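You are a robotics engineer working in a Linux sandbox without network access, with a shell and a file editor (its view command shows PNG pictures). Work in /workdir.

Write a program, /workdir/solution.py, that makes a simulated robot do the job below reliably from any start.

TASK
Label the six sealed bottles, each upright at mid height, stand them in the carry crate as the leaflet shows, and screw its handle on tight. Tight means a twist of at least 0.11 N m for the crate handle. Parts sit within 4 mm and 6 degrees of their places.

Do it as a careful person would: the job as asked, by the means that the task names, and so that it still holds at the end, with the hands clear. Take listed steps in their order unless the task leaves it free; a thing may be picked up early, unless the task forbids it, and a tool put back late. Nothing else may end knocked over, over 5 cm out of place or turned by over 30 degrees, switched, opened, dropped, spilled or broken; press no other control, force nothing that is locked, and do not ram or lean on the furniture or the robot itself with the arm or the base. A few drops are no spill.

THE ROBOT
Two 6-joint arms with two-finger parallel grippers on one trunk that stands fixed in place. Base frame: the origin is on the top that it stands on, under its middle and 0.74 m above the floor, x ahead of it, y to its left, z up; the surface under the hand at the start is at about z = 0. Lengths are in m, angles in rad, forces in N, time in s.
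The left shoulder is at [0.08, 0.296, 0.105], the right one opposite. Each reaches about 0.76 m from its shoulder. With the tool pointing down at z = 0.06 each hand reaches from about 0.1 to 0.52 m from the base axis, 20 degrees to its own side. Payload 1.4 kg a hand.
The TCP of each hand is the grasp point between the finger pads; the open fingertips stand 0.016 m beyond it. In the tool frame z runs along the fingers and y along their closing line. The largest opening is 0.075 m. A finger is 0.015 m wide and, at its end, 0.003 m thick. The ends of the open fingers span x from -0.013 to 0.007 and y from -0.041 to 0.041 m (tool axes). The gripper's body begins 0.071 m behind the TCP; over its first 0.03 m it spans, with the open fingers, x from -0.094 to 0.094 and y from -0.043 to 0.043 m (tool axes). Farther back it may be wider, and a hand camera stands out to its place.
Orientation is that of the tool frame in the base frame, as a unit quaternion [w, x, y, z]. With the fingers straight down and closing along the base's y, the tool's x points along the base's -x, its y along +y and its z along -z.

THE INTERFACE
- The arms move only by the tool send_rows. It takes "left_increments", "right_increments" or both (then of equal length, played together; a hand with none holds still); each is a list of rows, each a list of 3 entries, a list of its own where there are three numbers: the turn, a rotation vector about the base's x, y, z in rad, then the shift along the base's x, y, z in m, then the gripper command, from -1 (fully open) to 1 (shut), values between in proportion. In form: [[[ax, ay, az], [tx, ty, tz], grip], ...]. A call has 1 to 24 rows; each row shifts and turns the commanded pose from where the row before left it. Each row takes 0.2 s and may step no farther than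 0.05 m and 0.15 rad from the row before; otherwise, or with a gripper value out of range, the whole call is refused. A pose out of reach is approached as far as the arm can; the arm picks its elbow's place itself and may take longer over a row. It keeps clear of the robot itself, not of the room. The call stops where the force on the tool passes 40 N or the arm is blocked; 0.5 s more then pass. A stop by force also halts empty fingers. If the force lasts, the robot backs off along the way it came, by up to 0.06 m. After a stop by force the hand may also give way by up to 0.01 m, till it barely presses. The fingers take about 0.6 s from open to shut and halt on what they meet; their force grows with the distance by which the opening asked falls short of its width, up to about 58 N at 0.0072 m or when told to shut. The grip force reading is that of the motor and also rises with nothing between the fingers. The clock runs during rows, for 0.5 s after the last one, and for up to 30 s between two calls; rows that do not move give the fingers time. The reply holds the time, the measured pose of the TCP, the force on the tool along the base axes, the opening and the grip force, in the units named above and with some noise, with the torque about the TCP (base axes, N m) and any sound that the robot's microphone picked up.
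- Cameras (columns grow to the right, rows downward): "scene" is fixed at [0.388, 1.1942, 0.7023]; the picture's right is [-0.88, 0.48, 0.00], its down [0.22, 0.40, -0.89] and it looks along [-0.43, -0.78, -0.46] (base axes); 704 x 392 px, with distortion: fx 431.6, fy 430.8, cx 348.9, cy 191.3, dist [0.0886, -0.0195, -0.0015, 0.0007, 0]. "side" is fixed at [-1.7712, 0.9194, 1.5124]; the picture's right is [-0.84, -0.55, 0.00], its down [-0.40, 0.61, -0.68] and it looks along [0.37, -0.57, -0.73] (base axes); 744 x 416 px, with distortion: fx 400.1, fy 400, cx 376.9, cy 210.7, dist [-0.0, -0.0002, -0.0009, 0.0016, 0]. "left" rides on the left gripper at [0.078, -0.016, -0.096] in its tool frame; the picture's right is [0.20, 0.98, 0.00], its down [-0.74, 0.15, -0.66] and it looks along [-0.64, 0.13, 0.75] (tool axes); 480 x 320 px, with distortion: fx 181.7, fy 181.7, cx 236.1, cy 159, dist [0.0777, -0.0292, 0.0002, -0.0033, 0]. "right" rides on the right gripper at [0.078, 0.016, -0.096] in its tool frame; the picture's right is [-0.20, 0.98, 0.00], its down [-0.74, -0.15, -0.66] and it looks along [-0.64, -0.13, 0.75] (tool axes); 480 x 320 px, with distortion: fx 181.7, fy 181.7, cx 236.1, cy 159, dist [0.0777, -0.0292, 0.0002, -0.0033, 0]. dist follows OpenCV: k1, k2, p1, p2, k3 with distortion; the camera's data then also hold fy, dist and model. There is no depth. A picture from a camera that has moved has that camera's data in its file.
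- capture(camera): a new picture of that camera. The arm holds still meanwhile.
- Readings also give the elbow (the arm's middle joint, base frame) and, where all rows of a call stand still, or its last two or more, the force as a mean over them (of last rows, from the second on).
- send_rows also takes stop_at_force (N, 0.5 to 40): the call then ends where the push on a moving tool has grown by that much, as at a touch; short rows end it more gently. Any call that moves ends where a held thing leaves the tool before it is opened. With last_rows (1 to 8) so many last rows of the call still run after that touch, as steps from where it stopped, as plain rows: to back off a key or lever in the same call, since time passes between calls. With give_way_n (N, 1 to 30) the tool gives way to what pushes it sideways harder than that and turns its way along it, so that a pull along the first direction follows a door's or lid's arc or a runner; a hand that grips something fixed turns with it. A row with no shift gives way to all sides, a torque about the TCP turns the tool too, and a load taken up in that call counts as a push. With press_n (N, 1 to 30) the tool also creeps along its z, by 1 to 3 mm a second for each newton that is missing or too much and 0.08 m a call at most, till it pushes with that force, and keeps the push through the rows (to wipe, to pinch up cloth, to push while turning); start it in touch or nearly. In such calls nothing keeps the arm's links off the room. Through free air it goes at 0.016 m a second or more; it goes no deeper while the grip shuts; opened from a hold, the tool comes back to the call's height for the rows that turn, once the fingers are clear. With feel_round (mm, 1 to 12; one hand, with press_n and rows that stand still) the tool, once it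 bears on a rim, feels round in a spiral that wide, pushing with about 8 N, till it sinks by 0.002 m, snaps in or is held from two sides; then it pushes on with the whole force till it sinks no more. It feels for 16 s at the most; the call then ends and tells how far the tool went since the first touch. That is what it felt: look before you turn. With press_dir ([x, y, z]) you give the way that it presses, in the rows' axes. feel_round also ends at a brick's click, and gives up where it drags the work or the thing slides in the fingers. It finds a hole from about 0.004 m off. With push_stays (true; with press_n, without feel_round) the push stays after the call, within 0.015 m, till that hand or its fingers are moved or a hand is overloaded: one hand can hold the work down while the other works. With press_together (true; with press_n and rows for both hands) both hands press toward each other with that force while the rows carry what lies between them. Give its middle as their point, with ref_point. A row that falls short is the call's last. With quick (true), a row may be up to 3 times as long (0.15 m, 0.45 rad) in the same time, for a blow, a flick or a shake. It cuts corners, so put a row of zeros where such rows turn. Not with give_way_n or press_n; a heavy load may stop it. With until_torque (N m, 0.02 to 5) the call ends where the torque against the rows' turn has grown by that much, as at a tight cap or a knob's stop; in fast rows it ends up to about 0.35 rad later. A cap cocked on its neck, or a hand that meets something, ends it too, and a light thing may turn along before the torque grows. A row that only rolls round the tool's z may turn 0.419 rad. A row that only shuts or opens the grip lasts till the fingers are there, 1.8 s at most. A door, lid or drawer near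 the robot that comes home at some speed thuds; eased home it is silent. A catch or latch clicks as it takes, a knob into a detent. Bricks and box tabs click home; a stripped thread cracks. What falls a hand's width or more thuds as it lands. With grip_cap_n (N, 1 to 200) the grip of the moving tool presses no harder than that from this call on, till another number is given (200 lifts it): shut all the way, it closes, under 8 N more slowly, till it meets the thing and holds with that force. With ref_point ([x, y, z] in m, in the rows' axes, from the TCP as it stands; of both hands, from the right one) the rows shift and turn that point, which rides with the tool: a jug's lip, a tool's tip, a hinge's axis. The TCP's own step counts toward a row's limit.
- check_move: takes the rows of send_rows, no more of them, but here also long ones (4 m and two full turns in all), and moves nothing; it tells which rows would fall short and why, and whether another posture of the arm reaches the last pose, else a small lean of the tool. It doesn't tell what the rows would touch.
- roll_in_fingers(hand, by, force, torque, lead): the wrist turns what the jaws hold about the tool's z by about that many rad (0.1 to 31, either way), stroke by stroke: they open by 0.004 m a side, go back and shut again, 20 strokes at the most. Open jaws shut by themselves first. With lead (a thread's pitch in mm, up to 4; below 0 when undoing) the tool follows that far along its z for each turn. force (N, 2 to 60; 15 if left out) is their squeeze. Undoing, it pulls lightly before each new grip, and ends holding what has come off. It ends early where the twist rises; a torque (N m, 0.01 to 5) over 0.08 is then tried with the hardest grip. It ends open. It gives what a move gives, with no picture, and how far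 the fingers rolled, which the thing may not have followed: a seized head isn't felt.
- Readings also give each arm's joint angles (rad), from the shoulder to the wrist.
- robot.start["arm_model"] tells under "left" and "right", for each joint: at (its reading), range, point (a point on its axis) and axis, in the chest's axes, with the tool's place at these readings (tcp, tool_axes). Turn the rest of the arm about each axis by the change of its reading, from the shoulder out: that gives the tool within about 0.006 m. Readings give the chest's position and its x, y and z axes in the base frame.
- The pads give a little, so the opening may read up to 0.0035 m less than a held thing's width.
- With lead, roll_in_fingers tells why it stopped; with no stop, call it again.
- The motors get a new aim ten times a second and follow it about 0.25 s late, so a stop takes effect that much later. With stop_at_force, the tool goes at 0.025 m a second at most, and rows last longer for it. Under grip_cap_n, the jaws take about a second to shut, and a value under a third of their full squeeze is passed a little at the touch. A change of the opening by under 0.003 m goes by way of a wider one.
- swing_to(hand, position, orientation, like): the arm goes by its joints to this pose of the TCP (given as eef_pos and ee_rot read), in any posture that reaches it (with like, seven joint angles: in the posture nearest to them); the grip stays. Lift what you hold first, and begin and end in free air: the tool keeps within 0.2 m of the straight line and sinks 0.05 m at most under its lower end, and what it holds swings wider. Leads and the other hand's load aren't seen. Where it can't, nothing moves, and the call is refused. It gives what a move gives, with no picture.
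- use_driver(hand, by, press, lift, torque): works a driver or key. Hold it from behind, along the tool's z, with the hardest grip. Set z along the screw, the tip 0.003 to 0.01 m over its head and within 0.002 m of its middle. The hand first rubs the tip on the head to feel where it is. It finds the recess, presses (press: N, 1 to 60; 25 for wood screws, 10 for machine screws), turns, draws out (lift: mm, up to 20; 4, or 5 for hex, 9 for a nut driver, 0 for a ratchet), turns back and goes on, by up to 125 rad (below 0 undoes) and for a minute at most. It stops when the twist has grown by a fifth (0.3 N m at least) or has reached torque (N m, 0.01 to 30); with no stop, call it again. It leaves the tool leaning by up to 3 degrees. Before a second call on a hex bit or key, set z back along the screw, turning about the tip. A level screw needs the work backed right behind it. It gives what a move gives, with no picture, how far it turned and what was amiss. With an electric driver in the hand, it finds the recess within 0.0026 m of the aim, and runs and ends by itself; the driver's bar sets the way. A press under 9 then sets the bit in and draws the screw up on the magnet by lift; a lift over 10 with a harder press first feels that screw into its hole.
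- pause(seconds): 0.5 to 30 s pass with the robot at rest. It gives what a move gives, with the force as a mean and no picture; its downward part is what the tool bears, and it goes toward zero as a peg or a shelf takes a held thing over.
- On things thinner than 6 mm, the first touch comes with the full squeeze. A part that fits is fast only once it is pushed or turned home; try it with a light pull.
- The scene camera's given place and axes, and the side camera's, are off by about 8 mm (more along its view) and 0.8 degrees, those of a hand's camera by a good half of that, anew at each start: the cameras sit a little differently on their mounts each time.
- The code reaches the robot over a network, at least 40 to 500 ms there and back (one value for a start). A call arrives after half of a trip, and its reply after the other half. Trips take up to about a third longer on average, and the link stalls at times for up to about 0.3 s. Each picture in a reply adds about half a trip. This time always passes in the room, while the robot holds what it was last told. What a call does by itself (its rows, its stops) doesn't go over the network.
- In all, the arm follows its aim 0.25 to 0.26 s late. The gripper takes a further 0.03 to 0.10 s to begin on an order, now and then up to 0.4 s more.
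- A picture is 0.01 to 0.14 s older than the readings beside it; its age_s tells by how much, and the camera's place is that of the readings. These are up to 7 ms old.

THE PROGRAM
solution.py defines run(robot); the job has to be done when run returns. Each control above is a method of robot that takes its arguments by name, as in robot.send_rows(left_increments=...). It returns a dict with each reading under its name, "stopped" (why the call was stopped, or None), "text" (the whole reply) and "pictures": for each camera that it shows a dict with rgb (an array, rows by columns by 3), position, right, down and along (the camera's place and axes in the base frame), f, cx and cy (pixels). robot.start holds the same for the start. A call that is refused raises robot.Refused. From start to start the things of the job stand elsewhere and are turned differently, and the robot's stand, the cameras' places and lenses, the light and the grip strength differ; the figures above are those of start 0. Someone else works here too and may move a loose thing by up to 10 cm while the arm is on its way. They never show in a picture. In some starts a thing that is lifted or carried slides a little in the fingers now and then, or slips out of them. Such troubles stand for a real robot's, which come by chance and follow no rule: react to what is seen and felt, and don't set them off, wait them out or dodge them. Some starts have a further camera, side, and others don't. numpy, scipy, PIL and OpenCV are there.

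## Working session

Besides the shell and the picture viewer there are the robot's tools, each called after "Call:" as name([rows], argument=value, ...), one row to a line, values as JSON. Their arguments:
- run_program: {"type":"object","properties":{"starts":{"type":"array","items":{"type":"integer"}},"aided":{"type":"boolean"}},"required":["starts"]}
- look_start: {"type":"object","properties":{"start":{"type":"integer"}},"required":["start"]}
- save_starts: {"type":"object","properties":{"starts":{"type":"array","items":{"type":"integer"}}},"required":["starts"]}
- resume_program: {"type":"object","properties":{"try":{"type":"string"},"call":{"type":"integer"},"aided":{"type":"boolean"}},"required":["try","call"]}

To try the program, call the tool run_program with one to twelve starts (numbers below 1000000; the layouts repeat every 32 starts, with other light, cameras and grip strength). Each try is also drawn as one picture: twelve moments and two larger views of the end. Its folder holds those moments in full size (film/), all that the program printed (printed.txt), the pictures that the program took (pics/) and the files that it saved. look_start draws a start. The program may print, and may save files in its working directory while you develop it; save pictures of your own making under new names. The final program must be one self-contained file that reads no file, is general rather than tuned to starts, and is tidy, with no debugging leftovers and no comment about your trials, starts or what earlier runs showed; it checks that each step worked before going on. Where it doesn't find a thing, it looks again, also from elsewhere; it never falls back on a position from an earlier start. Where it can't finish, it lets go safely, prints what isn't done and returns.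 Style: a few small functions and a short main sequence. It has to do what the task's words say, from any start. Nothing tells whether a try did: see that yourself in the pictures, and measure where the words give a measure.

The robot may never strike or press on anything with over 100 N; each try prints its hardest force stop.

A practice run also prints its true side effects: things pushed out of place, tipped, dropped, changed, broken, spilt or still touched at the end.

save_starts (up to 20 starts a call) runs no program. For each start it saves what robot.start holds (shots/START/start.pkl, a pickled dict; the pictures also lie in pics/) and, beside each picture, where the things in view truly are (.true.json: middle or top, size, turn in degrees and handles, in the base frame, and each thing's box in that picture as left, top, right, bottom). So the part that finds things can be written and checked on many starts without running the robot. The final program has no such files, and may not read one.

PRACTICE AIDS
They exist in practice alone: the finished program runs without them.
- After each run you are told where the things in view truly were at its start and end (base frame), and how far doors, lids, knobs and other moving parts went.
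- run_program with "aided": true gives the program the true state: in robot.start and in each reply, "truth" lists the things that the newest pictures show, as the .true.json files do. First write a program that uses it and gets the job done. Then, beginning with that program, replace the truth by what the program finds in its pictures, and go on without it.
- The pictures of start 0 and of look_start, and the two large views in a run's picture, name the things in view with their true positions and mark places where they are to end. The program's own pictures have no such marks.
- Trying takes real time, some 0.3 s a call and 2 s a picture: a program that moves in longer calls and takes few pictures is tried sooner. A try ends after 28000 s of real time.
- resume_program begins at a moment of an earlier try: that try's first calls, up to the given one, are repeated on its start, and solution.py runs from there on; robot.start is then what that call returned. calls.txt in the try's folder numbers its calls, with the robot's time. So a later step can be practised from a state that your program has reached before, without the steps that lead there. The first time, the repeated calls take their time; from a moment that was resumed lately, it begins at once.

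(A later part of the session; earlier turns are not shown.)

```bash
cd /workdir; cat src/c_*.py src/d_*.py
```

```text
# ------------------------------------------------------------------ camera

def camera_pose(right, down, along, position):
    U, _, V = np.linalg.svd(np.array([right, down, along], float).T)
    T = shift(*position)
    T[:3, :3] = U @ V
    return T


MOUNT = camera_pose([0.2025, 0.9793, 0], [-0.7385, 0.1527, -0.6567], [-0.6431, 0.1331, 0.7542],
                    [0.078, -0.0162, -0.0966])
FINGER = np.array([[7.5, 22.3, -50], [7.1, 6.6, -11], [6.9, 2.2, 15],
                   [-6.8, 0, 15.8], [-19.6, 0, 0], [-45.1, 0, -37]]) * MM


def gripper_outline(gap):
    """Edges of the gripper against the background, in tool axes."""
    def part(a, b):
        return stroke(0.9 * a + 0.1 * b, 0.9 * b + 0.1 * a, 0.0025)
    near, far = (FINGER + [0, gap / 2, 0]) * [1, -1, 1], FINGER + [0, gap / 2, 0]
    edges = [part(np.array([0.6, -4, -68.8]) * MM, np.array([0.6, -26, -68.8]) * MM),
             part(far[0] + [-0.0006, 0, -0.018], far[0] + [-0.0006, 0, -0.005])]
    for a in (0, 1, 3, 4):
        edges += [part(far[a], far[a + 1]), part(near[a + 1], near[a])]
    return np.vstack(edges)


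def gripper_parts(gap):
    """Corner points of convex pieces that together cover the gripper."""
    levels = [(-7, 7.5, 2.5, 16), (-28, 7.5, 7, -11), (-55, 8, 23, -50), (-85, 16, 25, -58), (-85, 16, 25, -90)]
    cuts = [np.array([[x, y + gap / 2 / MM, z] for x in (back, front) for y in (0, width)]) * MM
            for back, front, width, z in levels]
    parts = [np.vstack(pair) * [1, s, 1] for pair in zip(cuts, cuts[1:]) for s in SIGNS]
    return parts + [np.array([[x, y, z] for x in (-40, 16) for y in (-45, 45) for z in (-60, -105)]) * MM]


def sample(image, pixels):
    """Image values at an array of pixel positions."""
    flat = pixels.reshape(-1, 2).astype(np.float32)
    padded = np.vstack([flat, np.zeros((-len(flat) % 256 + 256, 2), np.float32)]).reshape(-1, 256, 2)
    values = cv2.remap(image, padded, None, cv2.INTER_LINEAR, borderMode=cv2.BORDER_REPLICATE)
    return values.reshape(-1, *image.shape[2:])[:len(flat)].reshape(pixels.shape[:-1] + image.shape[2:])


class View:
    """A picture of the hand camera and where it was taken from."""

    def __init__(self, picture, gap):
        self.rgb, self.gap = np.asarray(picture["rgb"]), gap
        self.smooth = cv2.GaussianBlur(self.rgb.astype(np.float32), (0, 0), 0.6)
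        self.hues = hue_maps(self.smooth)
        self.focal = np.array([picture["f"], picture.get("fy", picture["f"])])
        self.centre = np.array([picture["cx"], picture["cy"]])
        self.dist = np.array(picture.get("dist", np.zeros(5)), float)
        self.q = ik(camera_pose(*(picture[k] for k in ("right", "down", "along", "position"))) @ inv(MOUNT))
        self.place(fk(self.q), MOUNT)

    def place(self, tool, mount):
        """Put the camera where the calibration says and mask out the gripper."""
        self.tool, self.pose = tool, tool @ mount
        self.eye, self.back = self.pose[:3, 3], inv(self.pose)
        mask = np.zeros(self.rgb.shape[:2], np.uint8)
        for part in gripper_parts(self.gap):
            cv2.fillConvexPoly(mask, cv2.convexHull(self.pixels(apply(inv(mount), part)).round().astype(np.int32)), 1)
        mask[[0, -1]] = mask[:, [0, -1]] = 1
        self.clear = 1 - cv2.dilate(mask, np.ones((5, 5))).astype(np.float32)

    def pixels(self, points):
        """Pixels of points given in the camera's axes."""
        xy = points[..., :2] / np.maximum(points[..., 2:], 1e-4)
        xy = xy / np.maximum(1, np.linalg.norm(xy, axis=-1, keepdims=True) / 1.8)
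        k1, k2, p1, p2, k3 = self.dist
        r2 = (xy ** 2).sum(-1, keepdims=True)
        skew = 2 * xy.prod(-1, keepdims=True) * [p1, p2] + (r2 + 2 * xy ** 2) * [p2, p1]
        return (xy * (1 + r2 * (k1 + r2 * (k2 + r2 * k3))) + skew) * self.focal + self.centre

    def project(self, points):
        return self.pixels(apply(self.back, points))

    def rays(self, pixels):
        """Directions of pixels in the camera's axes."""
        K = np.vstack([np.c_[np.diag(self.focal), self.centre], [0, 0, 1]])
        xy = cv2.undistortPoints(np.array(pixels, float).reshape(-1, 1, 2), K, self.dist)[:, 0]
        return unit(np.c_[xy, np.ones(len(xy))])

    def shows(self, points, others=()):
        seen = sample(self.clear, self.project(points)) > 0.9
        for other in others:
            seen &= ~other.hides(points, self.eye)
        return seen

    def normals(self, edges):
        at = self.project(edges[:, :3])
        along = unit(self.project(edges[:, :3] + 1e-4 * edges[:, 3:]) - at)
        return at, along[:, ::-1] * [-1, 1]

    def match(self, edges, span, image=None, least=6.0):
        """The strongest picture edge within span pixels of each model point: place, normal, found."""
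        at, normal = self.normals(edges)
        s = np.arange(-span - 1, span + 1.01, 0.5)
        across = at[:, None] + s[:, None] * normal[:, None]
        along = (normal[:, ::-1] * [1, -1])[:, None]
        values = sum(sample(self.smooth if image is None else image, across + k * along) for k in (-1, 0, 1)) / 3
        rise, s = values[:, 2:] - values[:, :-2], s[1:-1]
        strength = np.linalg.norm(rise, axis=2) if rise.ndim == 3 else rise
        k = np.clip(np.argmax(strength * (1 - 0.5 * (s / span) ** 2), 1), 1, len(s) - 2)
        a, b, c = (strength[np.arange(len(k)), k + j] for j in (-1, 0, 1))
        offset = s[k] + 0.5 * np.clip((a - c) / (2 * (a - 2 * b + c) - 1e-9), -1, 1)
        return at + offset[:, None] * normal, normal, (b > least) & (b >= a) & (b >= c)


# ------------------------------------------------------------- calibration

JOINT_SPREAD = np.array([0.3, 0.3, 1.5, 1.5, 1.5, 2]) * DEG


def find_mount(views):
    """Where the camera really sits, from the gripper's outline in the median picture."""
    view = views[0]
    median = np.median([v.smooth.mean(2) for v in views], 0).astype(np.float32)
    outline = gripper_outline(view.gap)
    world = carried(view.pose @ inv(MOUNT), outline)
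    normal = view.normals(world)[1]
    moves = (np.array(list(np.ndindex(21, 21, 21))) - 10) * 0.0016
    at = view.pixels(apply(inv(MOUNT), outline[:, :3] - moves[:, None]))
    contrast = np.log((sample(median, at + 2 * normal) + 10) / (sample(median, at - 2 * normal) + 10))
    x = np.r_[moves[np.clip(contrast, -0.5, 0.5).mean(1).argmax()], 0, 0, 0]

    def mount(x):
        return shift(*(MOUNT[:3, 3] + x[:3])) @ twist(np.r_[0, 0, 0, x[3:]]) @ shift(*-MOUNT[:3, 3]) @ MOUNT

    for span in (5, 3, 2, 2):
        at, normal, ok = view.match(carried(view.pose @ inv(mount(x)), outline), span, median, 3)
        x, _ = least_squares(lambda x: ((view.pixels(apply(inv(mount(x)), outline[:, :3])) - at) * normal).sum(1)[ok],
                             x, 0 * x, [0.008] * 3 + [0.01] * 3, span * 0.3)
    return mount(x)


def features(view):
    """Rays, descriptors and blueness of a view's features, with extra ones on the faint table top."""
    mask = cv2.erode(view.clear.astype(np.uint8), np.ones((9, 9)))
    colour = cv2.GaussianBlur(view.smooth, (0, 0), 1.5)
    blue = (colour[..., 2] > 1.12 * colour[..., 0]) & (colour[..., 2] > 60) & (colour[..., 2] < 235)
    blue = cv2.erode(blue.astype(np.uint8), np.ones((7, 7))) & mask
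    grey = cv2.cvtColor(view.rgb, cv2.COLOR_RGB2GRAY)
    points = cv2.SIFT_create(contrastThreshold=0.02).detect(grey, mask - blue)
    points += cv2.SIFT_create(contrastThreshold=0.003).detect(grey, blue)
    points, codes = cv2.SIFT_create().compute(grey, points)
    if len(points) < 3:
        return None
    at = np.array([p.pt for p in points])
    return view.rays(at), codes, sample(blue, at)


def feature_matches(views):
    """Rows of (view, other view, ray, other ray, on the table) for features that two views share."""
    found, rows = [features(view) for view in views], []
    for i, j in combinations(range(len(views)), 2):
        if found[i] and found[j] and views[i].pose[:3, 2] @ views[j].pose[:3, 2] > 0:
            (rays, codes, blue), (rays2, codes2, blue2) = found[i], found[j]
            rows += [[i, j, *rays[a.queryIdx], *rays2[a.trainIdx], blue[a.queryIdx] & blue2[a.trainIdx]]
                     for a, b in cv2.BFMatcher().knnMatch(codes, codes2, k=2) if a.distance < 0.75 * b.distance]
    return np.array(rows)[::len(rows) // 3000 + 1]


def calibrate(views):
    """Find the camera's mount and the errors of the joint readings; place the views."""
    mount = find_mount(views)
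    for view in views:
        view.place(view.tool, mount)
    rows, q = feature_matches(views), np.array([v.q for v in views])

    def tools(x):
        return base_error(x[:6]) @ fk(q + x[:6] + x[6:].reshape(-1, 6))

    def misses(x):
        first, second = (tools(x) @ mount)[rows[:, :2].T.astype(int)]
        a = np.einsum("nij,nj->ni", first[:, :3, :3], rows[:, 2:5])
        b = np.einsum("nij,nj->ni", second[:, :3, :3], rows[:, 5:8])
        base = second[:, :3, 3] - first[:, :3, 3]
        ta, tb = np.cross(base, a), np.cross(base, b)
        skew = (a * tb).sum(1) / np.sqrt((ta ** 2 + tb ** 2).sum(1) + 1e-12)
        landed = unit(a * (first[:, 2, 3] / np.maximum(-a[:, 2], 0.05))[:, None] - base)
        slide = ((landed - b) * unit(np.cross(tb, b))).sum(1)
        return views[0].focal[0] * np.r_[skew, slide[rows[:, 8] > 0]]

    x = np.zeros(6 + q.size)
    for scale in (6, 4, 2.5, 1.5, 0.8, 0.5):
        x, _ = least_squares(misses, x, 0 * x, np.r_[JOINT_SPREAD, np.full(q.size, 0.003)], scale)
    for view, tool in zip(views, tools(x)):
        view.place(tool, mount)
    return x[:6], mount


# ---------------------------------------------------------------- edge fit

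def model_edges(view, parts, pose, others):
    """The edges of parts, given as (shape, place in the model), that a view shows; in the model's axes."""
    placed, shown = [Thing(shape, pose @ T) for shape, T in parts], []
    for thing, (shape, T) in zip(placed, parts):
        edges = carried(T, shape.edges(apply(inv(thing.pose), view.eye)))
        shown.append(edges[view.shows(apply(pose, edges[:, :3]), [*others, *(t for t in placed if t is not thing)])])
    return np.vstack(shown)


def fit_edges(views, parts, pose_of, sigma, spans, others=()):
    """Move a model onto the pictures' edges; pose_of turns the unknowns into its pose.

    Gives that pose and the share of the edges in view that are there.
    """
    x, hits = np.zeros(len(sigma)), 0.0
    for span in spans:
        pose = pose_of(x)
        shown = [(view, model_edges(view, parts, pose, others)) for view in views]
        found = [(view, edges[:, :3], *view.match(carried(pose, edges), span)) for view, edges in shown if len(edges)]
        if not found:
            break
        ok = np.concatenate([f[-1] for f in found])

        def misses(x):
            T = pose_of(x)
            return np.concatenate([((v.project(apply(T, p)) - at) * n).sum(1) for v, p, at, n, _ in found])[ok]

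        x, r = least_squares(misses, x, 0 * x, sigma, max(0.4, span * 0.2))
        hits = (abs(r) < 0.8).sum() / (len(ok) + 10)
    return pose_of(x), hits


def best_shift(view, parts, pose, others, width):
    """The shift along the table, within width, that lays a model's edges best on those of a picture."""
    edges = carried(pose, model_edges(view, parts, pose, others))
    if not len(edges):
        return np.zeros(3)
    moves = np.c_[(np.array(list(np.ndindex(21, 21))) - 10) * width / 10, np.zeros(441)]
    at, normal = view.project(edges[:, :3] + moves[:, None]), view.normals(edges)[1]
    rise = np.linalg.norm(sample(view.smooth, at + 1.5 * normal) - sample(view.smooth, at - 1.5 * normal), axis=2)
    support = (sample(view.clear, at) * rise / (rise + 30)).mean(1)
    return moves[np.argmax(support * (1 - 0.1 * (moves ** 2).sum(1) / width ** 2))]


def fit_thing(views, thing, others, parts=None, width=0.02):
    """The small move that brings a thing onto its image, and the share of its edges that are there."""
    parts = parts or [(thing.shape, np.eye(4))]
    start = best_shift(views[0], parts, thing.pose, others, width) if len(views) == 1 else np.zeros(3)
    spin = 1e-5 if thing.shape is BOTTLE and thing.upright else 0.08
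    pose, hits = fit_edges(views, parts, lambda x: shift(*start) @ about(thing.middle, twist(x)) @ thing.pose,
                           [0.01, 0.01, 0.0015, 0.005, 0.005, spin], (4, 3, 2, 2, 1.5, 1.5), others)
    return pose @ inv(thing.pose), hits
# ------------------------------------------------------------------ search

HUES = ("white", "dark", "wood", "red", "amber", "green", "table")
CELL = 0.004
GRID = np.array([-0.2, -0.4]) + CELL * np.stack(np.meshgrid(np.arange(240), np.arange(340)), -1)
ABOVE = np.array([0, 1e-6, 5.0])
HALF_TURN, FULL_TURN = np.arange(0, 180, 5) * DEG, np.arange(0, 360, 6) * DEG


def hue_maps(image):
    """Per pixel, how much it has of each of the HUES."""
    h, s, v = np.moveaxis(cv2.cvtColor(image, cv2.COLOR_RGB2HSV), -1, 0)
    table = (abs(h - 208) < 20) & (s > 0.14) & (v > 75)
    maps = [(s < 0.13) & (v > 115),
            np.clip((150 - v) / 85, 0, 1) * (s < 0.35) * ~table,
            (abs(h - 29) < 11) & (abs(s - 0.4) < 0.2) & (v > 70),
            (abs(h - 184) > 166) & (s > 0.42) & (v > 70),
            (0.6 * (abs(h - 46) < 22) * np.clip((s - 0.1) / 0.15, 0, 1) + 0.4 * (abs(h - 48) < 15) * (s > 0.42)) * (v > 55),
            (abs(h - 120) < 35) * np.clip((s - 0.12) / 0.16, 0, 1) * (v > 35),
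            table]
    return {name: m.astype(np.float32) for name, m in zip(HUES, maps)}


def share(views, hue, points, others=()):
    """How much of what the views show of some points has a hue."""
    seen = np.concatenate([sample(v.hues[hue], v.project(points))[v.shows(points, others)] for v in views])
    return seen.sum() / (len(seen) + 0.3 * len(points))


class Overhead:
    """What the views agree on in level planes, as maps seen from above."""

    def __init__(self, views):
        self.views, self.levels = views, {}

    def level(self, z):
        """Mean over the views of each hue, and of the edges as doubled angles."""
        if z not in self.levels:
            total, count = 0, 0.7
            points = np.dstack([GRID + CELL / 2, np.full(GRID.shape[:2], z)])[::2, ::2]
            for view in self.views:
                at = cv2.resize(view.project(points).astype(np.float32), None, fx=2, fy=2)
                flat, clear, *colours = (cv2.remap(image, at, None, cv2.INTER_LINEAR)
                                         for image in (view.smooth, view.clear, *view.hues.values()))
                edge = ((cv2.Sobel(flat, -1, 1, 0) + 1j * cv2.Sobel(flat, -1, 0, 1)) ** 2).mean(2)
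                edge /= abs(edge) + 4000
                total, count = total + (clear > 0.9) * np.array(colours + [edge.real, edge.imag]), count + (clear > 0.9)
            self.levels[z] = dict(zip(HUES + ("cos", "sin"), (total / count).astype(np.float32)))
        return self.levels[z]

    def spread(self, layer, z, points, weights=1.0):
        """Map of the weighted mean of a layer over points that are placed at each cell."""
        cells = (points[:, :2] / CELL).round().astype(int)
        half = abs(cells).max() + 1
        kernel = np.zeros((2 * half + 1,) * 2, np.float32)
        np.add.at(kernel, (cells[:, 1] + half, cells[:, 0] + half), weights / len(points))
        return cv2.filter2D(self.level(z)[layer], -1, kernel, borderType=cv2.BORDER_CONSTANT)

    def hue(self, name, z, x=(0, 0), y=(0, 0), yaw=0.0):
        """Map of how much of a rectangle has a hue."""
        return np.clip(self.spread(name, z, apply(turn(2, yaw), patch(x, y))), 0, 1)

    def filled(self, name, z, *rectangle):
        """The same, but the bare table showing there counts heavily against it."""
        return self.hue(name, z, *rectangle) * (1 - self.hue("table", z, *rectangle)) ** 3

    def outline(self, edges, z, yaw):
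        """Map of how well a model's level edges near the height z fit."""
        edges = carried(turn(2, yaw), edges[(abs(edges[:, 2] - z) < 0.0075) & (abs(edges[:, 5]) < 0.7)])
        doubled = -unit(edges[:, 3:5]).dot([1, 1j]) ** 2
        return np.maximum(self.spread("cos", z, edges, doubled.real) + self.spread("sin", z, edges, doubled.imag), 0)


def peaks(top, score_at, yaws, count, near=None):
    """The best poses of a score map over all yaws: on the table, and no two close together."""
    maps = np.array([score_at(yaw) for yaw in yaws])
    best, found = maps.max(0) * np.minimum(top.hue("table", 0.006, (-100, 100), (-100, 100)), 0.15), []
    best *= np.linalg.norm(GRID - BASE, axis=2) < 0.67
    if near is not None:
        best *= np.linalg.norm(GRID - near[:2], axis=2) < 0.16
    for _ in range(count):
        i, j = np.unravel_index(best.argmax(), best.shape)
        found.append(on_table(*GRID[i, j], yaws[maps[:, i, j].argmax()]))
        best[np.linalg.norm(GRID - GRID[i, j], axis=2) < 0.035] = -1
    return found


def crate_guesses(top, near=None):
    edges = CRATE.edges(ABOVE)
    return peaks(top, lambda yaw: top.outline(edges, 0.045, yaw) * (0.2 + top.hue("white", 0.03, (-80, 80), (-60, 60), yaw)),
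                 HALF_TURN, 2, near)


def rack_guesses(top, near=None):
    edges = RACK.edges(ABOVE)
    edges = edges[(abs(edges[:, 0]) > 0.055) | (abs(edges[:, 1]) > 0.085)]
    return peaks(top, lambda yaw: top.outline(edges, 0.006, yaw)
                 * (0.05 + top.hue("dark", 0.006, (-56, 56), (-84, 84), yaw))
                 * (1 - top.hue("table", 0.006, (-56, 56), (-84, 84), yaw))
                 * np.prod([0.1 + top.hue("white", 0.045, x, (-72, 72), yaw) for x in ((-45, -21), (21, 45))], 0),
                 HALF_TURN, 3, near)


def cradle_guesses(top, near=None):
    edges = CRADLE.edges(ABOVE)
    return peaks(top, lambda yaw: (top.outline(edges, 0.006, yaw) + top.outline(edges, 0.03, yaw))
                 * top.hue("wood", 0.006, (-70, 70), (-32, 32), yaw), FULL_TURN, 2, near)


def handle_guesses(top, near=None):
    shaft = top.hue("red", 0.06) * top.hue("red", 0.09) * (0.2 + top.hue("wood", 0.03, (-8, 8), (-8, 8)))
    return peaks(top, lambda yaw: shaft * top.hue("red", 0.152, (-26, 26), (-4, 4), yaw), HALF_TURN, 2, near)


def standing_guesses(top, colour):
    body = sum(top.filled(colour, z, (-8, 8), (-8, 8)) for z in (0.03, 0.06, 0.09)) / 3
    return peaks(top, lambda _: body * top.filled("dark", 0.152, (-8, 8), (-8, 8)), [0.0], 6)


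def lying_guesses(top, colour):
    found = peaks(top, lambda yaw: top.filled(colour, 0.03, (-68, 28), (-16, 16), yaw)
                  * top.filled("dark", 0.03, (60, 76), (-8, 8), yaw), FULL_TURN[::2], 4)
    return [pose @ shift(-0.0785, 0, 0.028) @ turn(1, np.pi / 2) for pose in found]


def unhidden(view, things):
    """Mask of the pixels that show neither the gripper nor one of the bottles."""
    mask = view.clear.copy()
    for bottle in things:
        for rings in ([ring(0.026, 0), ring(0.026, 0.12), ring(0.016, 0.135)], [ring(0.018, 0.135), ring(0.018, 0.158)]):
            points = apply(view.back @ bottle.pose, np.vstack(rings)[:, :3])
            if points[:, 2].min() > 0.01:
                cv2.fillConvexPoly(mask, cv2.convexHull(view.pixels(points).round().astype(np.int32)), 0)
    return mask


def bottle_evidence(views, masks, colour, poses):
    """For each pose, how well a bottle there accounts for the colours in the masks, from -1 to 1."""
    heights = np.r_[0.015:0.106:0.015, 0.143, 0.152]
    is_cap = np.repeat(heights > 0.13, 3)
    axis = poses[:, None, :3, 3] + heights[:, None] * poses[:, None, :3, 2]
    total, count = 0.0, 0.7
    for view, mask in zip(views, masks):
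        aside = np.cross(poses[:, None, :3, 2], unit(axis - view.eye))
        side_on = np.where(is_cap, 1, (aside ** 2).sum(2).repeat(3, 1))
        aside = unit(aside) * np.where(heights > 0.13, 0.011, 0.017)[:, None]
        at = view.project(np.stack([axis - aside, axis, axis + aside], 2).reshape(len(poses), -1, 3))
        free, table = sample(mask, at) * side_on, sample(view.hues["table"], at)
        has = np.where(is_cap, sample(view.hues["dark"], at), sample(view.hues[colour], at))
        parts = np.c_[~is_cap / (~is_cap).sum(), is_cap / is_cap.sum()]
        total, count = total + (free * (1.5 * has - 0.5 - 1.5 * table)) @ parts, count + free @ parts
    return (total / count).min(1) * 0.3 + (total / count) @ [0.4, 0.3]


def best_nearby(views, masks, bottle):
    """The bottle moved to where the colours speak for it most, and how much they do."""
    lying = not bottle.upright
    moves = (np.array(list(np.ndindex(5, 5, 3 if lying else 1))) - [2, 2, lying]) * [0.004, 0.004, 0.08]
    poses = np.array([about(bottle.middle, on_table(*m)) @ bottle.pose for m in moves])
    scores = bottle_evidence(views, masks, bottle.colour, poses) - 0.1 * lying
    return scores.max(), Thing(BOTTLE, poses[scores.argmax()], bottle.colour)


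def find_bottles(top, known):
    """Bottles besides the known ones, up to three of a colour, standing or lying; each explains its pixels away."""
    found = list(known)
    options = [Thing(BOTTLE, pose, colour) for colour in ("amber", "green")
               for pose in standing_guesses(top, colour) + lying_guesses(top, colour)]
    while True:
        masks = [unhidden(view, found) for view in top.views]
        options = [b for b in options if sum(f.colour == b.colour for f in found) < 3
                   and all(f.distance(apply(b.pose, np.outer(np.arange(0.02, 0.15, 0.01), [0, 0, 1]))).min() > 0.01 for f in found)]
        rated = sorted((best_nearby(top.views, masks, b) for b in options), key=lambda pair: -pair[0])
        if not rated or rated[0][0] < 0.15:
            return found[len(known):]
        found.append(rated[0][1])
        options = [b for score, b in rated if score > -0.4]
```

```bash
cd /workdir; cat src/e_*.py src/f_*.py
```

```text
# ---------------------------------------------------------------- planning

ARM_BALLS = [np.array([[0, 0, z, 42] for z in (60, 120, 180, 250)]) * MM,
             np.array([[0, 0, 0, 45]] + [[-60, 0, z, 34] for z in (20, 70, 120, 170, 220)]) * MM,
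             np.array([[0, 0, 0, 40], [-55, 0, 74, 40], [0, 0, 74, 37]]) * MM]
PALM_BALLS = np.array([[-44, 0, -100, 33], [-44, 0, -135, 33], [86, -17, -104, 18]]
                      + [[x, y, -78, 17] for x in (-80, -55, -30, -5) for y in (-32, 0, 32)]
                      + [[x, -12, -115, 11] for x in (0, 20, 40, 60)]) * MM
FINGER_BALLS = np.array([[4, 2, 14, 2], [-6, 2, 12, 2], [3, 3, 4, 3], [-11, 3, 2, 3], [2, 4, -9, 4], [-19, 4, -9, 4],
                         [0, 7, -24, 7], [-30, 6, -24, 6], [-2, 10, -40, 10], [-25, 10, -40, 10], [-48, 8, -42, 8],
                         [-4, 13, -56, 13], [-35, 13, -58, 13], [-75, 12, -60, 12]]) * MM
LOAD_BALLS = {BOTTLE: np.vstack([[[0, 0, z, 26] for z in (26, 45, 65, 85, 103)], np.c_[ring(19, 6, 8)[:, :3], [7] * 8]]) * MM,
              HANDLE: np.array([[0, 0, z, 8] for z in range(6, 140, 16)] + [[22, 0, 147, 10], [-22, 0, 147, 10]]) * MM,
              LABEL: np.array([[0, -16, -4, 6], [0, 16, -4, 6]]) * MM}
TRUNK = Thing(Shape([cylinder(55, (0, 900))]), np.eye(4))
PEDESTAL = Thing(Shape([cylinder(55, (0, 150)), slab(38, 102, (0, 6))]), shift(*BASE))
SKYLINE = 0.18
HIGHWAY = ik(tool_pose(polar(0, 0.28, 0.34), 0, 42 * DEG))
SPARE = 0.06
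AMPLE = 0.014


def hand_balls(gap, load=None):
    """Balls (x, y, z, radius in tool axes) that cover the hand and what it holds."""
    balls = [PALM_BALLS] + [(FINGER_BALLS + [0, gap / 2, 0, 0]) * [1, s, 1, 1] for s in SIGNS]
    if load is not None:
        balls.append(np.c_[apply(load.pose, LOAD_BALLS[load.shape][:, :3]), LOAD_BALLS[load.shape][:, 3]])
    return np.vstack(balls)


def clearances(arm, postures, balls, things):
    """Per posture, the room round arm and hand, and the hand's height over the table."""
    sets = ARM_BALLS + [balls]
    centres = [s[:, :3] @ np.swapaxes(T[:, :3, :3], 1, 2) + T[:, None, :3, 3]
               for s, T in zip(sets, arm.frames(postures))]
    points, radii = np.concatenate(centres, 1), np.vstack(sets)[:, 3]
    hand, low, high = centres[-1], points.min((0, 1)) - 0.16, points.max((0, 1)) + 0.16
    room = [(t.distance(points) - radii).min(1) for t in [TRUNK] + things
            if t is TRUNK or ((low < t.place) & (t.place < high))[:2].all()]
    room.append((PEDESTAL.distance(hand) - balls[:, 3]).min(1))
    room.append((np.linalg.norm(hand[:, :, None] - centres[0][:, None], axis=3) - balls[:, 3:] - 0.036).min((1, 2)))
    return np.min(room, 0), (hand[..., 2] - balls[:, 3]).min(1)


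def between(a, b, step=0.04):
    return np.linspace(a, b, int(abs(b - a).max() / step) + 2)


def straight(A, B, step=0.01):
    """Poses along a straight move from A to B, without A."""
    move, swing = step_between(A, B)
    n = int(max(np.linalg.norm(move) / step, np.linalg.norm(swing) / (10 * step))) + 1
    return [about(A[:3, 3], twist(t * np.r_[move, swing])) @ A for t in np.arange(1, n + 1) / n]


def leant(T, angle, point=None):
    """A pose swung about a point, so that whatever hangs down moves away from the arm's base."""
    point = T[:3, 3] if point is None else point
    return about(point, turn(2, bearing(point)) @ turn(1, -angle) @ turn(2, -bearing(point))) @ T


def room_for(arm, legs, things):
    """The least room round legs of (poses, opening, load); below zero if one is out of reach."""
    if not all(arm.reaches(*poses) for poses, _, _ in legs):
        return -1.0
    return min(clearances(arm, [arm.joints(T) for T in poses], hand_balls(gap, load), things)[0].min()
               for poses, gap, load in legs)


def choose(arm, plans, things, least=0.004):
    """The first plan with ample room, else the roomiest that has the least room, else None."""
    best = None
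    for plan in plans:
        plan.room = min(room_for(arm, plan.legs, things), AMPLE)
        if plan.room > least:
            best, least = plan, plan.room
            if least == AMPLE:
                break
    return best


def way_up(arm, start, is_free):
    """Postures from start to the height at which the arm can swing round; a random tree finds the gaps."""
    rng, paths = np.random.default_rng(0), [[start]]
    for attempt in range(500):
        path = paths[-1]
        top = HIGHWAY - arm.offsets + [min(path[-1][0], 70 * DEG), 0, 0, 0, 0, 0]
        if is_free(path[-1], top):
            return path + [top]
        paths.sort(key=lambda path: arm.tool(path[-1])[2, 3])
        for _ in range(4):
            path = paths[int(len(paths) * rng.random() ** 0.5)] if attempt > 20 else [start]
            T = shift(*rng.normal(0, 0.025, 2), rng.uniform(0, 0.05)) @ arm.tool(path[-1])
            T = about(T[:3, 3], turn(2, rng.normal(0, 0.15))) @ T
            vias = (arm.joints(leant(T, angle)) for angle in np.arange(rng.uniform(-0.1, 0.15), 0.4, 0.04))
            via = next((q for q in vias if joint_room(q) > SPARE), None)
            if via is not None and is_free(path[-1], via):
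                paths.append(path + [via])
                break
    return None


def route(arm, goal, things):
    """Joint waypoints to a goal that keep clear, and high over the table where they can."""
    start, load = arm.aim, arm.load
    ends, balls = np.array([start, goal]), hand_balls(arm.gap, load)
    hangs = load is not None and load.shape is BOTTLE and load.pose[2, 2] < -0.4
    end_room = np.min(clearances(arm, ends, balls, things), 0)

    def is_free(a, b, floor=0.0):
        postures = between(a, b)
        room, height = clearances(arm, postures, balls, things)
        wanted = np.minimum(margin, (end_room - 0.002 + 0.04 * abs(postures[:, None] - ends).max(2)).min(1))
        upright = not hangs or (arm.tool(postures) @ load.pose)[:, 2, 2].min() > 0.68
        return upright and (np.minimum(room, height) >= wanted).all() and height.min() > floor

    for margin in (0.022, 0.013, 0.006):
        if is_free(start, goal, SKYLINE * (np.linalg.norm(step_between(*fk(ends))[0]) > 0.12)):
            return [goal]
        out, back = way_up(arm, start, is_free), way_up(arm, goal, is_free)
        if out and back:
            path, short = out + back[::-1], [0]
            while short[-1] < len(path) - 1:
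                here = short[-1]
                short.append(next(k for k in range(len(path) - 1, here, -1) if k == here + 1 or is_free(
                    path[here], path[k], SKYLINE * (here < len(out) <= k))))
            return [path[k] for k in short[1:]]
    raise Setback("no free way")


# --------------------------------------------------------------------- arm

OPEN = 0.075
SHIVER = np.array([12, 28, -30, 22, 18, 16]) * 0.001


class Arm:
    """One arm. Postures are joint readings; poses are true ones once offsets and base hold its errors."""

    def __init__(self, robot, hand):
        self.robot, self.hand, self.side = robot, hand, SIDE[hand]
        self.offsets, self.base, self.mount, self.load = np.zeros(6), np.eye(4), MOUNT, None
        self.read(robot.start)
        self.aim, self.jaws = self.q, 1 - 2 * min(self.gap, OPEN) / OPEN

    def read(self, reply):
        w, x, y, z = reply[self.hand + "_ee_rot"]
        T = shift(*reply[self.hand + "_eef_pos"]) @ twist(np.r_[0, 0, 0, Rotation.from_quat([x, y, z, w]).as_rotvec()])
        self.q, self.gap = ik(T, self.side), reply[self.hand + "_finger_gap"]
        self.force, self.moment = (np.array(reply[self.hand + k]) for k in ("_ft_force", "_moment"))

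    def frames(self, postures):
        return [self.base @ T for T in link_frames(postures + self.offsets, self.side)]

    def tool(self, postures):
        return self.frames(postures)[-1]

    @property
    def pose(self):
        return self.tool(self.q)

    @property
    def target(self):
        return self.tool(self.aim)

    def joints(self, T):
        return ik(inv(self.base) @ T, self.side) - self.offsets

    def reaches(self, *poses):
        return all(joint_room(self.joints(T)) > SPARE for T in poses)

    def eased(self, T, point=None, most=30 * DEG):
        """The pose, leant outward as little as the joints demand."""
        leaning = (leant(T, angle, point) for angle in np.arange(0, most + 1e-6, 2 * DEG))
        return next((P for P in leaning if joint_room(self.joints(P)) > 1.3 * SPARE), leant(T, most, point))

    def play(self, postures, **options):
        """Send one row per posture. Gives the reason if the robot stopped short."""
        postures = np.array(postures)
        if joint_room(postures).min() < min(0.005, joint_room(self.aim)):
            raise Setback("out of reach")
        for k in range(0, len(postures), 24):
            part = np.vstack([self.aim, postures[k:k + 24]])
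            poses = fk(part, self.side)
            rows = [[swing.tolist(), move.tolist(), self.jaws] for move, swing in map(step_between, poses, poses[1:])]
            reply = self.robot.send_rows(**{self.hand + "_increments": rows}, **options)
            self.read(reply)
            self.aim = part[-1]
            if reply["stopped"] or "out of reach" in reply["text"]:
                self.aim = self.q
                return reply["stopped"] or "out of reach"
        return None

    def spaced(self, waypoints, step=0.04):
        """Postures along joint waypoints, close enough together for one row each."""
        postures, a = [], self.aim
        for b in waypoints:
            poses = fk(np.linspace(a, b, 9), self.side)
            size = max(max(np.linalg.norm(move) / step, np.linalg.norm(swing) / min(0.135, 8 * step))
                       for move, swing in map(step_between, poses, poses[1:]))
            postures += list(np.linspace(a, b, int(8 * size) + 2)[1:])
            a = b
        return postures

    def follow(self, waypoints, step=0.04):
        stopped = self.play(self.spaced(waypoints, step))
        if stopped:
            raise Setback(stopped)

    def glide(self, *poses, step=0.02):
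        """Move in straight lines through poses."""
        legs = zip((self.target,) + poses, poses)
        self.follow([self.joints(T) for A, B in legs for T in straight(A, B, step)], 1.3 * step)

    def creep(self, T):
        """Glide to a pose close by, then take up the lag that friction leaves."""
        self.glide(T, step=0.005)
        self.play([self.aim + np.clip(self.aim - self.q, -0.02, 0.02)] * 2)

    def travel(self, T, things):
        if joint_room(self.joints(T)) < 0.01:
            raise Setback("out of reach")
        self.follow(route(self, self.joints(T), things))

    def settle(self, T, within=0.0012, tries=3):
        """Come to rest exactly at a nearby pose; a dying shiver undoes the joints' friction."""
        q = self.joints(T)
        for _ in range(tries):
            lead = [self.joints(P) for P in straight(self.target, T, 0.015)]
            stopped = self.play(lead + [q + SHIVER * (1 - k / 10) * (-1) ** k for k in range(11)])
            if stopped:
                raise Setback(stopped)
            miss = np.linalg.norm(step_between(self.pose, T)[0])
            if miss > 0.025:
                raise Setback("something is in the way")
            self.aim = self.q
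            if miss < within and abs(self.q - q).max() < 0.01:
                break

    def open(self, gap):
        self.jaws, self.load = 1 - 2 * gap / OPEN, None
        self.play([self.aim] * 2)

    def squeeze(self, force):
        self.jaws = 1.0
        self.play([self.aim], grip_cap_n=force)

    def take(self, load, width, force):
        """Shut the fingers and check that they hold something of that width."""
        self.squeeze(force)
        self.play([self.aim] * 3)
        if abs(self.gap - width) > 0.004:
            raise Setback("the grip missed")
        self.load = load

    def look(self):
        view = View(self.robot.capture(camera=self.hand)["pictures"][self.hand], self.gap)
        view.place(self.tool(view.q), self.mount)
        return view

    def rise(self, height):
        """Lift the hand straight up, leaning it outward as the arm's joints demand."""
        T = self.target
        frame = shift(*T[:3, 3]) @ turn(2, heading(T[:2, 3] - BASE * [1, self.side]))
        self.follow([self.joints(shift(z=t * (height - T[2, 3])) @ frame @ turn(1, -t * 32 * DEG) @ inv(frame) @ T)
                     for t in np.arange(1, 7) / 6])
# ------------------------------------------------------------------ survey

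OUTLOOKS = ([(a, 0.17, 32, 70) for a in (-65, -40, -10, 20, 50, 80)]
            + [(a, 0.17, 32, 0) for a in (75, 50, 25, -5, -35, -60)]
            + [(a, 0.17, 32, -70) for a in (-65, -35, -5, 25, 50)] + [(a, 0.27, 24, -95) for a in (-30, -60)])


class Table:
    """What the robot knows of the things on the table. A labelled bottle's x axis goes through its label."""

    def __init__(self):
        self.crate = self.rack = self.cradle = self.handle = self.stand = self.bare = None
        self.bottles, self.slots, self.mounted, self.tight = [], list(SLOTS), False, False

    def things(self, *without):
        things = [t for t in [self.crate, self.rack, self.cradle, self.handle, self.stand] + self.bottles
                  if t is not None and t not in without]
        return things + [Thing(LABEL, self.rack.pose @ slot) for slot in self.slots if self.rack in things]

    def cell_of(self, bottle):
        misses = [np.linalg.norm((self.crate.pose @ cell)[:2, 3] - bottle.middle[:2]) for cell in CELLS]
        return int(np.argmin(misses)) if bottle.upright and min(misses) < 0.025 else None

    def loose(self):
        return [b for b in self.bottles if self.cell_of(b) is None]

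    def cradled(self, bottle):
        return not bottle.upright and np.linalg.norm((bottle.middle - self.cradle.point(0.02))[:2]) < 0.035


def park_right_arm(robot):
    arm = Arm(robot, "right")
    arm.rise(0.24)
    arm.follow([arm.joints(shift(0, -2 * BASE[1]) @ tool_pose(polar(-30 * DEG, 0.22, 0.32), -30 * DEG, 42 * DEG))])


def look_round(arm, things, skew):
    """Pictures of the whole table from above the bottles."""
    views = []
    for angle, radius, pitch, roll in OUTLOOKS:
        angle = (angle + skew) * DEG
        arm.travel(arm.eased(tool_pose(polar(angle, radius, 0.24), angle, pitch * DEG, roll * DEG)), things)
        if not views:
            arm.open(OPEN)
        views.append(arm.look())
    return views


def level_part(move, point):
    """The part of a move that keeps a thing flat on the table."""
    return about(point, on_table(*(apply(move, point) - point)[:2], heading(move[:3, 0])))


def find_thing(top, shape, guesses, before, others, contents=(), height=0.0):
    """Fit a shape at each guessed pose, and at the one it had before; the best one counts."""
    poses = [pose @ shift(z=height) for pose in guesses(top, None if before is None else before.place)]
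    if before is not None and shape is CRATE:
        poses = [pose if pose[:3, 0] @ before.pose[:3, 0] > 0 else pose @ turn(2, np.pi) for pose in poses]
    rated = []
    for k, pose in enumerate(poses if before is None else [before.pose] + poses):
        thing = Thing(shape, pose)
        move, hits = fit_thing(top.views, thing, others, [(shape, np.eye(4)), *contents])
        thing.pose = level_part(move, thing.middle) @ pose
        rated.append((hits * (1.2 if k == 0 else 1), thing))
    return max(rated, key=lambda pair: pair[0])[1]


def find_label(views, bottle, others, move=np.eye(4)):
    """Turn a bottle's x axis to its label. Gives the label's height on it, or None if none is in view."""
    spins, heights = np.meshgrid(np.arange(0, 360, 2) * DEG, np.arange(25, 126) * MM)
    outward = np.c_[np.cos(spins).ravel(), np.sin(spins).ravel(), np.zeros(spins.size)]
    points = apply(move @ bottle.pose, 0.0252 * outward + np.outer(heights, [0, 0, 1]))
    outward, total, count = outward @ (move @ bottle.pose)[:3, :3].T, 0.0, 0.3
    for view in views:
        _, saturation, value = cv2.cvtColor(sample(view.smooth, view.project(points))[None], cv2.COLOR_RGB2HSV)[0].T
        seen = view.shows(points, others) * np.clip(5 * (unit(view.eye - points) * outward).sum(1) - 1, 0, 1)
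        total, count = total + seen * np.clip(np.minimum((0.2 - saturation) / 0.08, (value - 50) / 30), -1, 1), count + seen
    unrolled = np.tile((total / count).reshape(spins.shape).astype(np.float32), 3)
    paper, margin = (cv2.blur(unrolled, size)[:, 180:360] for size in ((49, 41), (59, 51)))
    score = paper - 0.75 * margin
    best = np.clip(score - 0.96 * score.max(), 0, None)
    if score.max() < 0.25:
        return None
    bottle.pose, bottle.spin_known = bottle.pose @ turn(2, np.angle((best * np.exp(1j * spins)).sum())), True
    return (best * heights).sum() / best.sum()


def recognise(bottles, before):
    """Carry over what was known of the bottles to those seen now, nearest pairs first."""
    pairs = sorted(((np.linalg.norm(new.middle - old.middle), i, j) for i, new in enumerate(bottles)
                    for j, old in enumerate(before) if new.colour == old.colour))
    while pairs:
        distance, i, j = pairs[0]
        new, old = bottles[i], before[j]
        new.labelled = old.labelled
        if old.spin_known and distance < 0.015 and new.pose[:3, 2] @ old.pose[:3, 2] > 0.9:
            new.pose, new.spin_known = shift(*(new.middle - old.middle)[:2]) @ old.pose, True
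        pairs = [p for p in pairs if p[1] != i and p[2] != j]


def find_all(views, table):
    """Find everything in the views. Bottles that were in the crate stay there, wherever it is."""
    top, cells = Overhead(views), {b: CELLS[table.cell_of(b)] for b in table.bottles if b not in table.loose()}
    table.crate = find_thing(top, CRATE, crate_guesses, table.crate, [], [(BOTTLE, cell) for cell in cells.values()])
    for bottle, cell in cells.items():
        bottle.pose = table.crate.pose @ cell
    loose = find_bottles(top, list(cells))
    if len(loose) + len(cells) < 6:
        raise Setback("a bottle is out of sight")
    recognise(loose, [b for b in table.bottles if b not in cells])
    table.bottles = bottles = loose + list(cells)
    table.cradle = find_thing(top, CRADLE, cradle_guesses, table.cradle, bottles)
    table.rack = find_thing(top, RACK, rack_guesses, table.rack, bottles)
    if table.rack.pose[0, 0] > 0:
        table.rack.pose = table.rack.pose @ turn(2, np.pi)
    if table.mounted:
        table.handle.pose[:2, 3] = table.crate.place[:2]
    else:
        table.handle = find_thing(top, HANDLE, handle_guesses, table.handle, bottles, height=0.01)
        table.stand = Thing(STAND, on_table(*table.handle.place[:2]))
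    for bottle in loose:
        if not bottle.upright:
            bottle.pose[2, 3] = 0.043 if table.cradled(bottle) else 0.025
        move, _ = fit_thing(views, bottle, table.things(bottle))
        bottle.pose = level_part(move, bottle.middle) @ bottle.pose
        if bottle.labelled:
            find_label(views, bottle, table.things(bottle))
    bare = top.level(0.0)["table"] > 0.2
    for bottle in bottles:
        bare |= bottle.distance(np.dstack([GRID, np.full(bare.shape, 0.025)])) < 0.02
    table.bare = cv2.distanceTransform(cv2.medianBlur(bare.astype(np.uint8), 5), cv2.DIST_L2, 5) * CELL


def survey(arm, table, skew):
    """Look at the whole table and find everything anew."""
    views = look_round(arm, table.things(), skew)
    arm.offsets, arm.mount = calibrate(views)
    arm.base = base_error(arm.offsets)
    find_all(views, table)


def in_hand(arm, view):
    """What the hand holds, in the base frame."""
    return [] if arm.load is None else [Thing(arm.load.shape, view.tool @ arm.load.pose)]


def locate(arm, view, thing, others, parts=None, width=0.02):
    """Find a thing near its place in a close picture. Gives the move that brings planned poses along."""
    others = others + in_hand(arm, view)
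    move, hits = fit_thing([view], thing, others, parts, width)
    shape, T = parts[0] if parts else (thing.shape, np.eye(4))
    tint = share([view], shape.tint[0], apply(move @ thing.pose @ T, shape.tint[1]), others)
    if hits < 0.25 or tint < 0.25:
        raise Setback("a thing is not where it was")
    thing.pose = level_part(move, thing.middle) @ thing.pose
    return move


def check_load(arm, view):
    """Measure how the held thing sits in the fingers; it may have slid, or swung about their closing line.

    Gives the move, in tool axes, that makes up for it.
    """
    load, before = arm.load, arm.load.pose
    pose, hits = fit_edges([view], [(load.shape, np.eye(4))], lambda x: view.tool @ twist(x) @ before,
                           [0.002, 0.0005, 0.0015, 0.008, 0.04, 1e-5], (8, 5, 3, 2, 1.5))
    load.pose = inv(view.tool) @ pose
    return before @ inv(load.pose)
```

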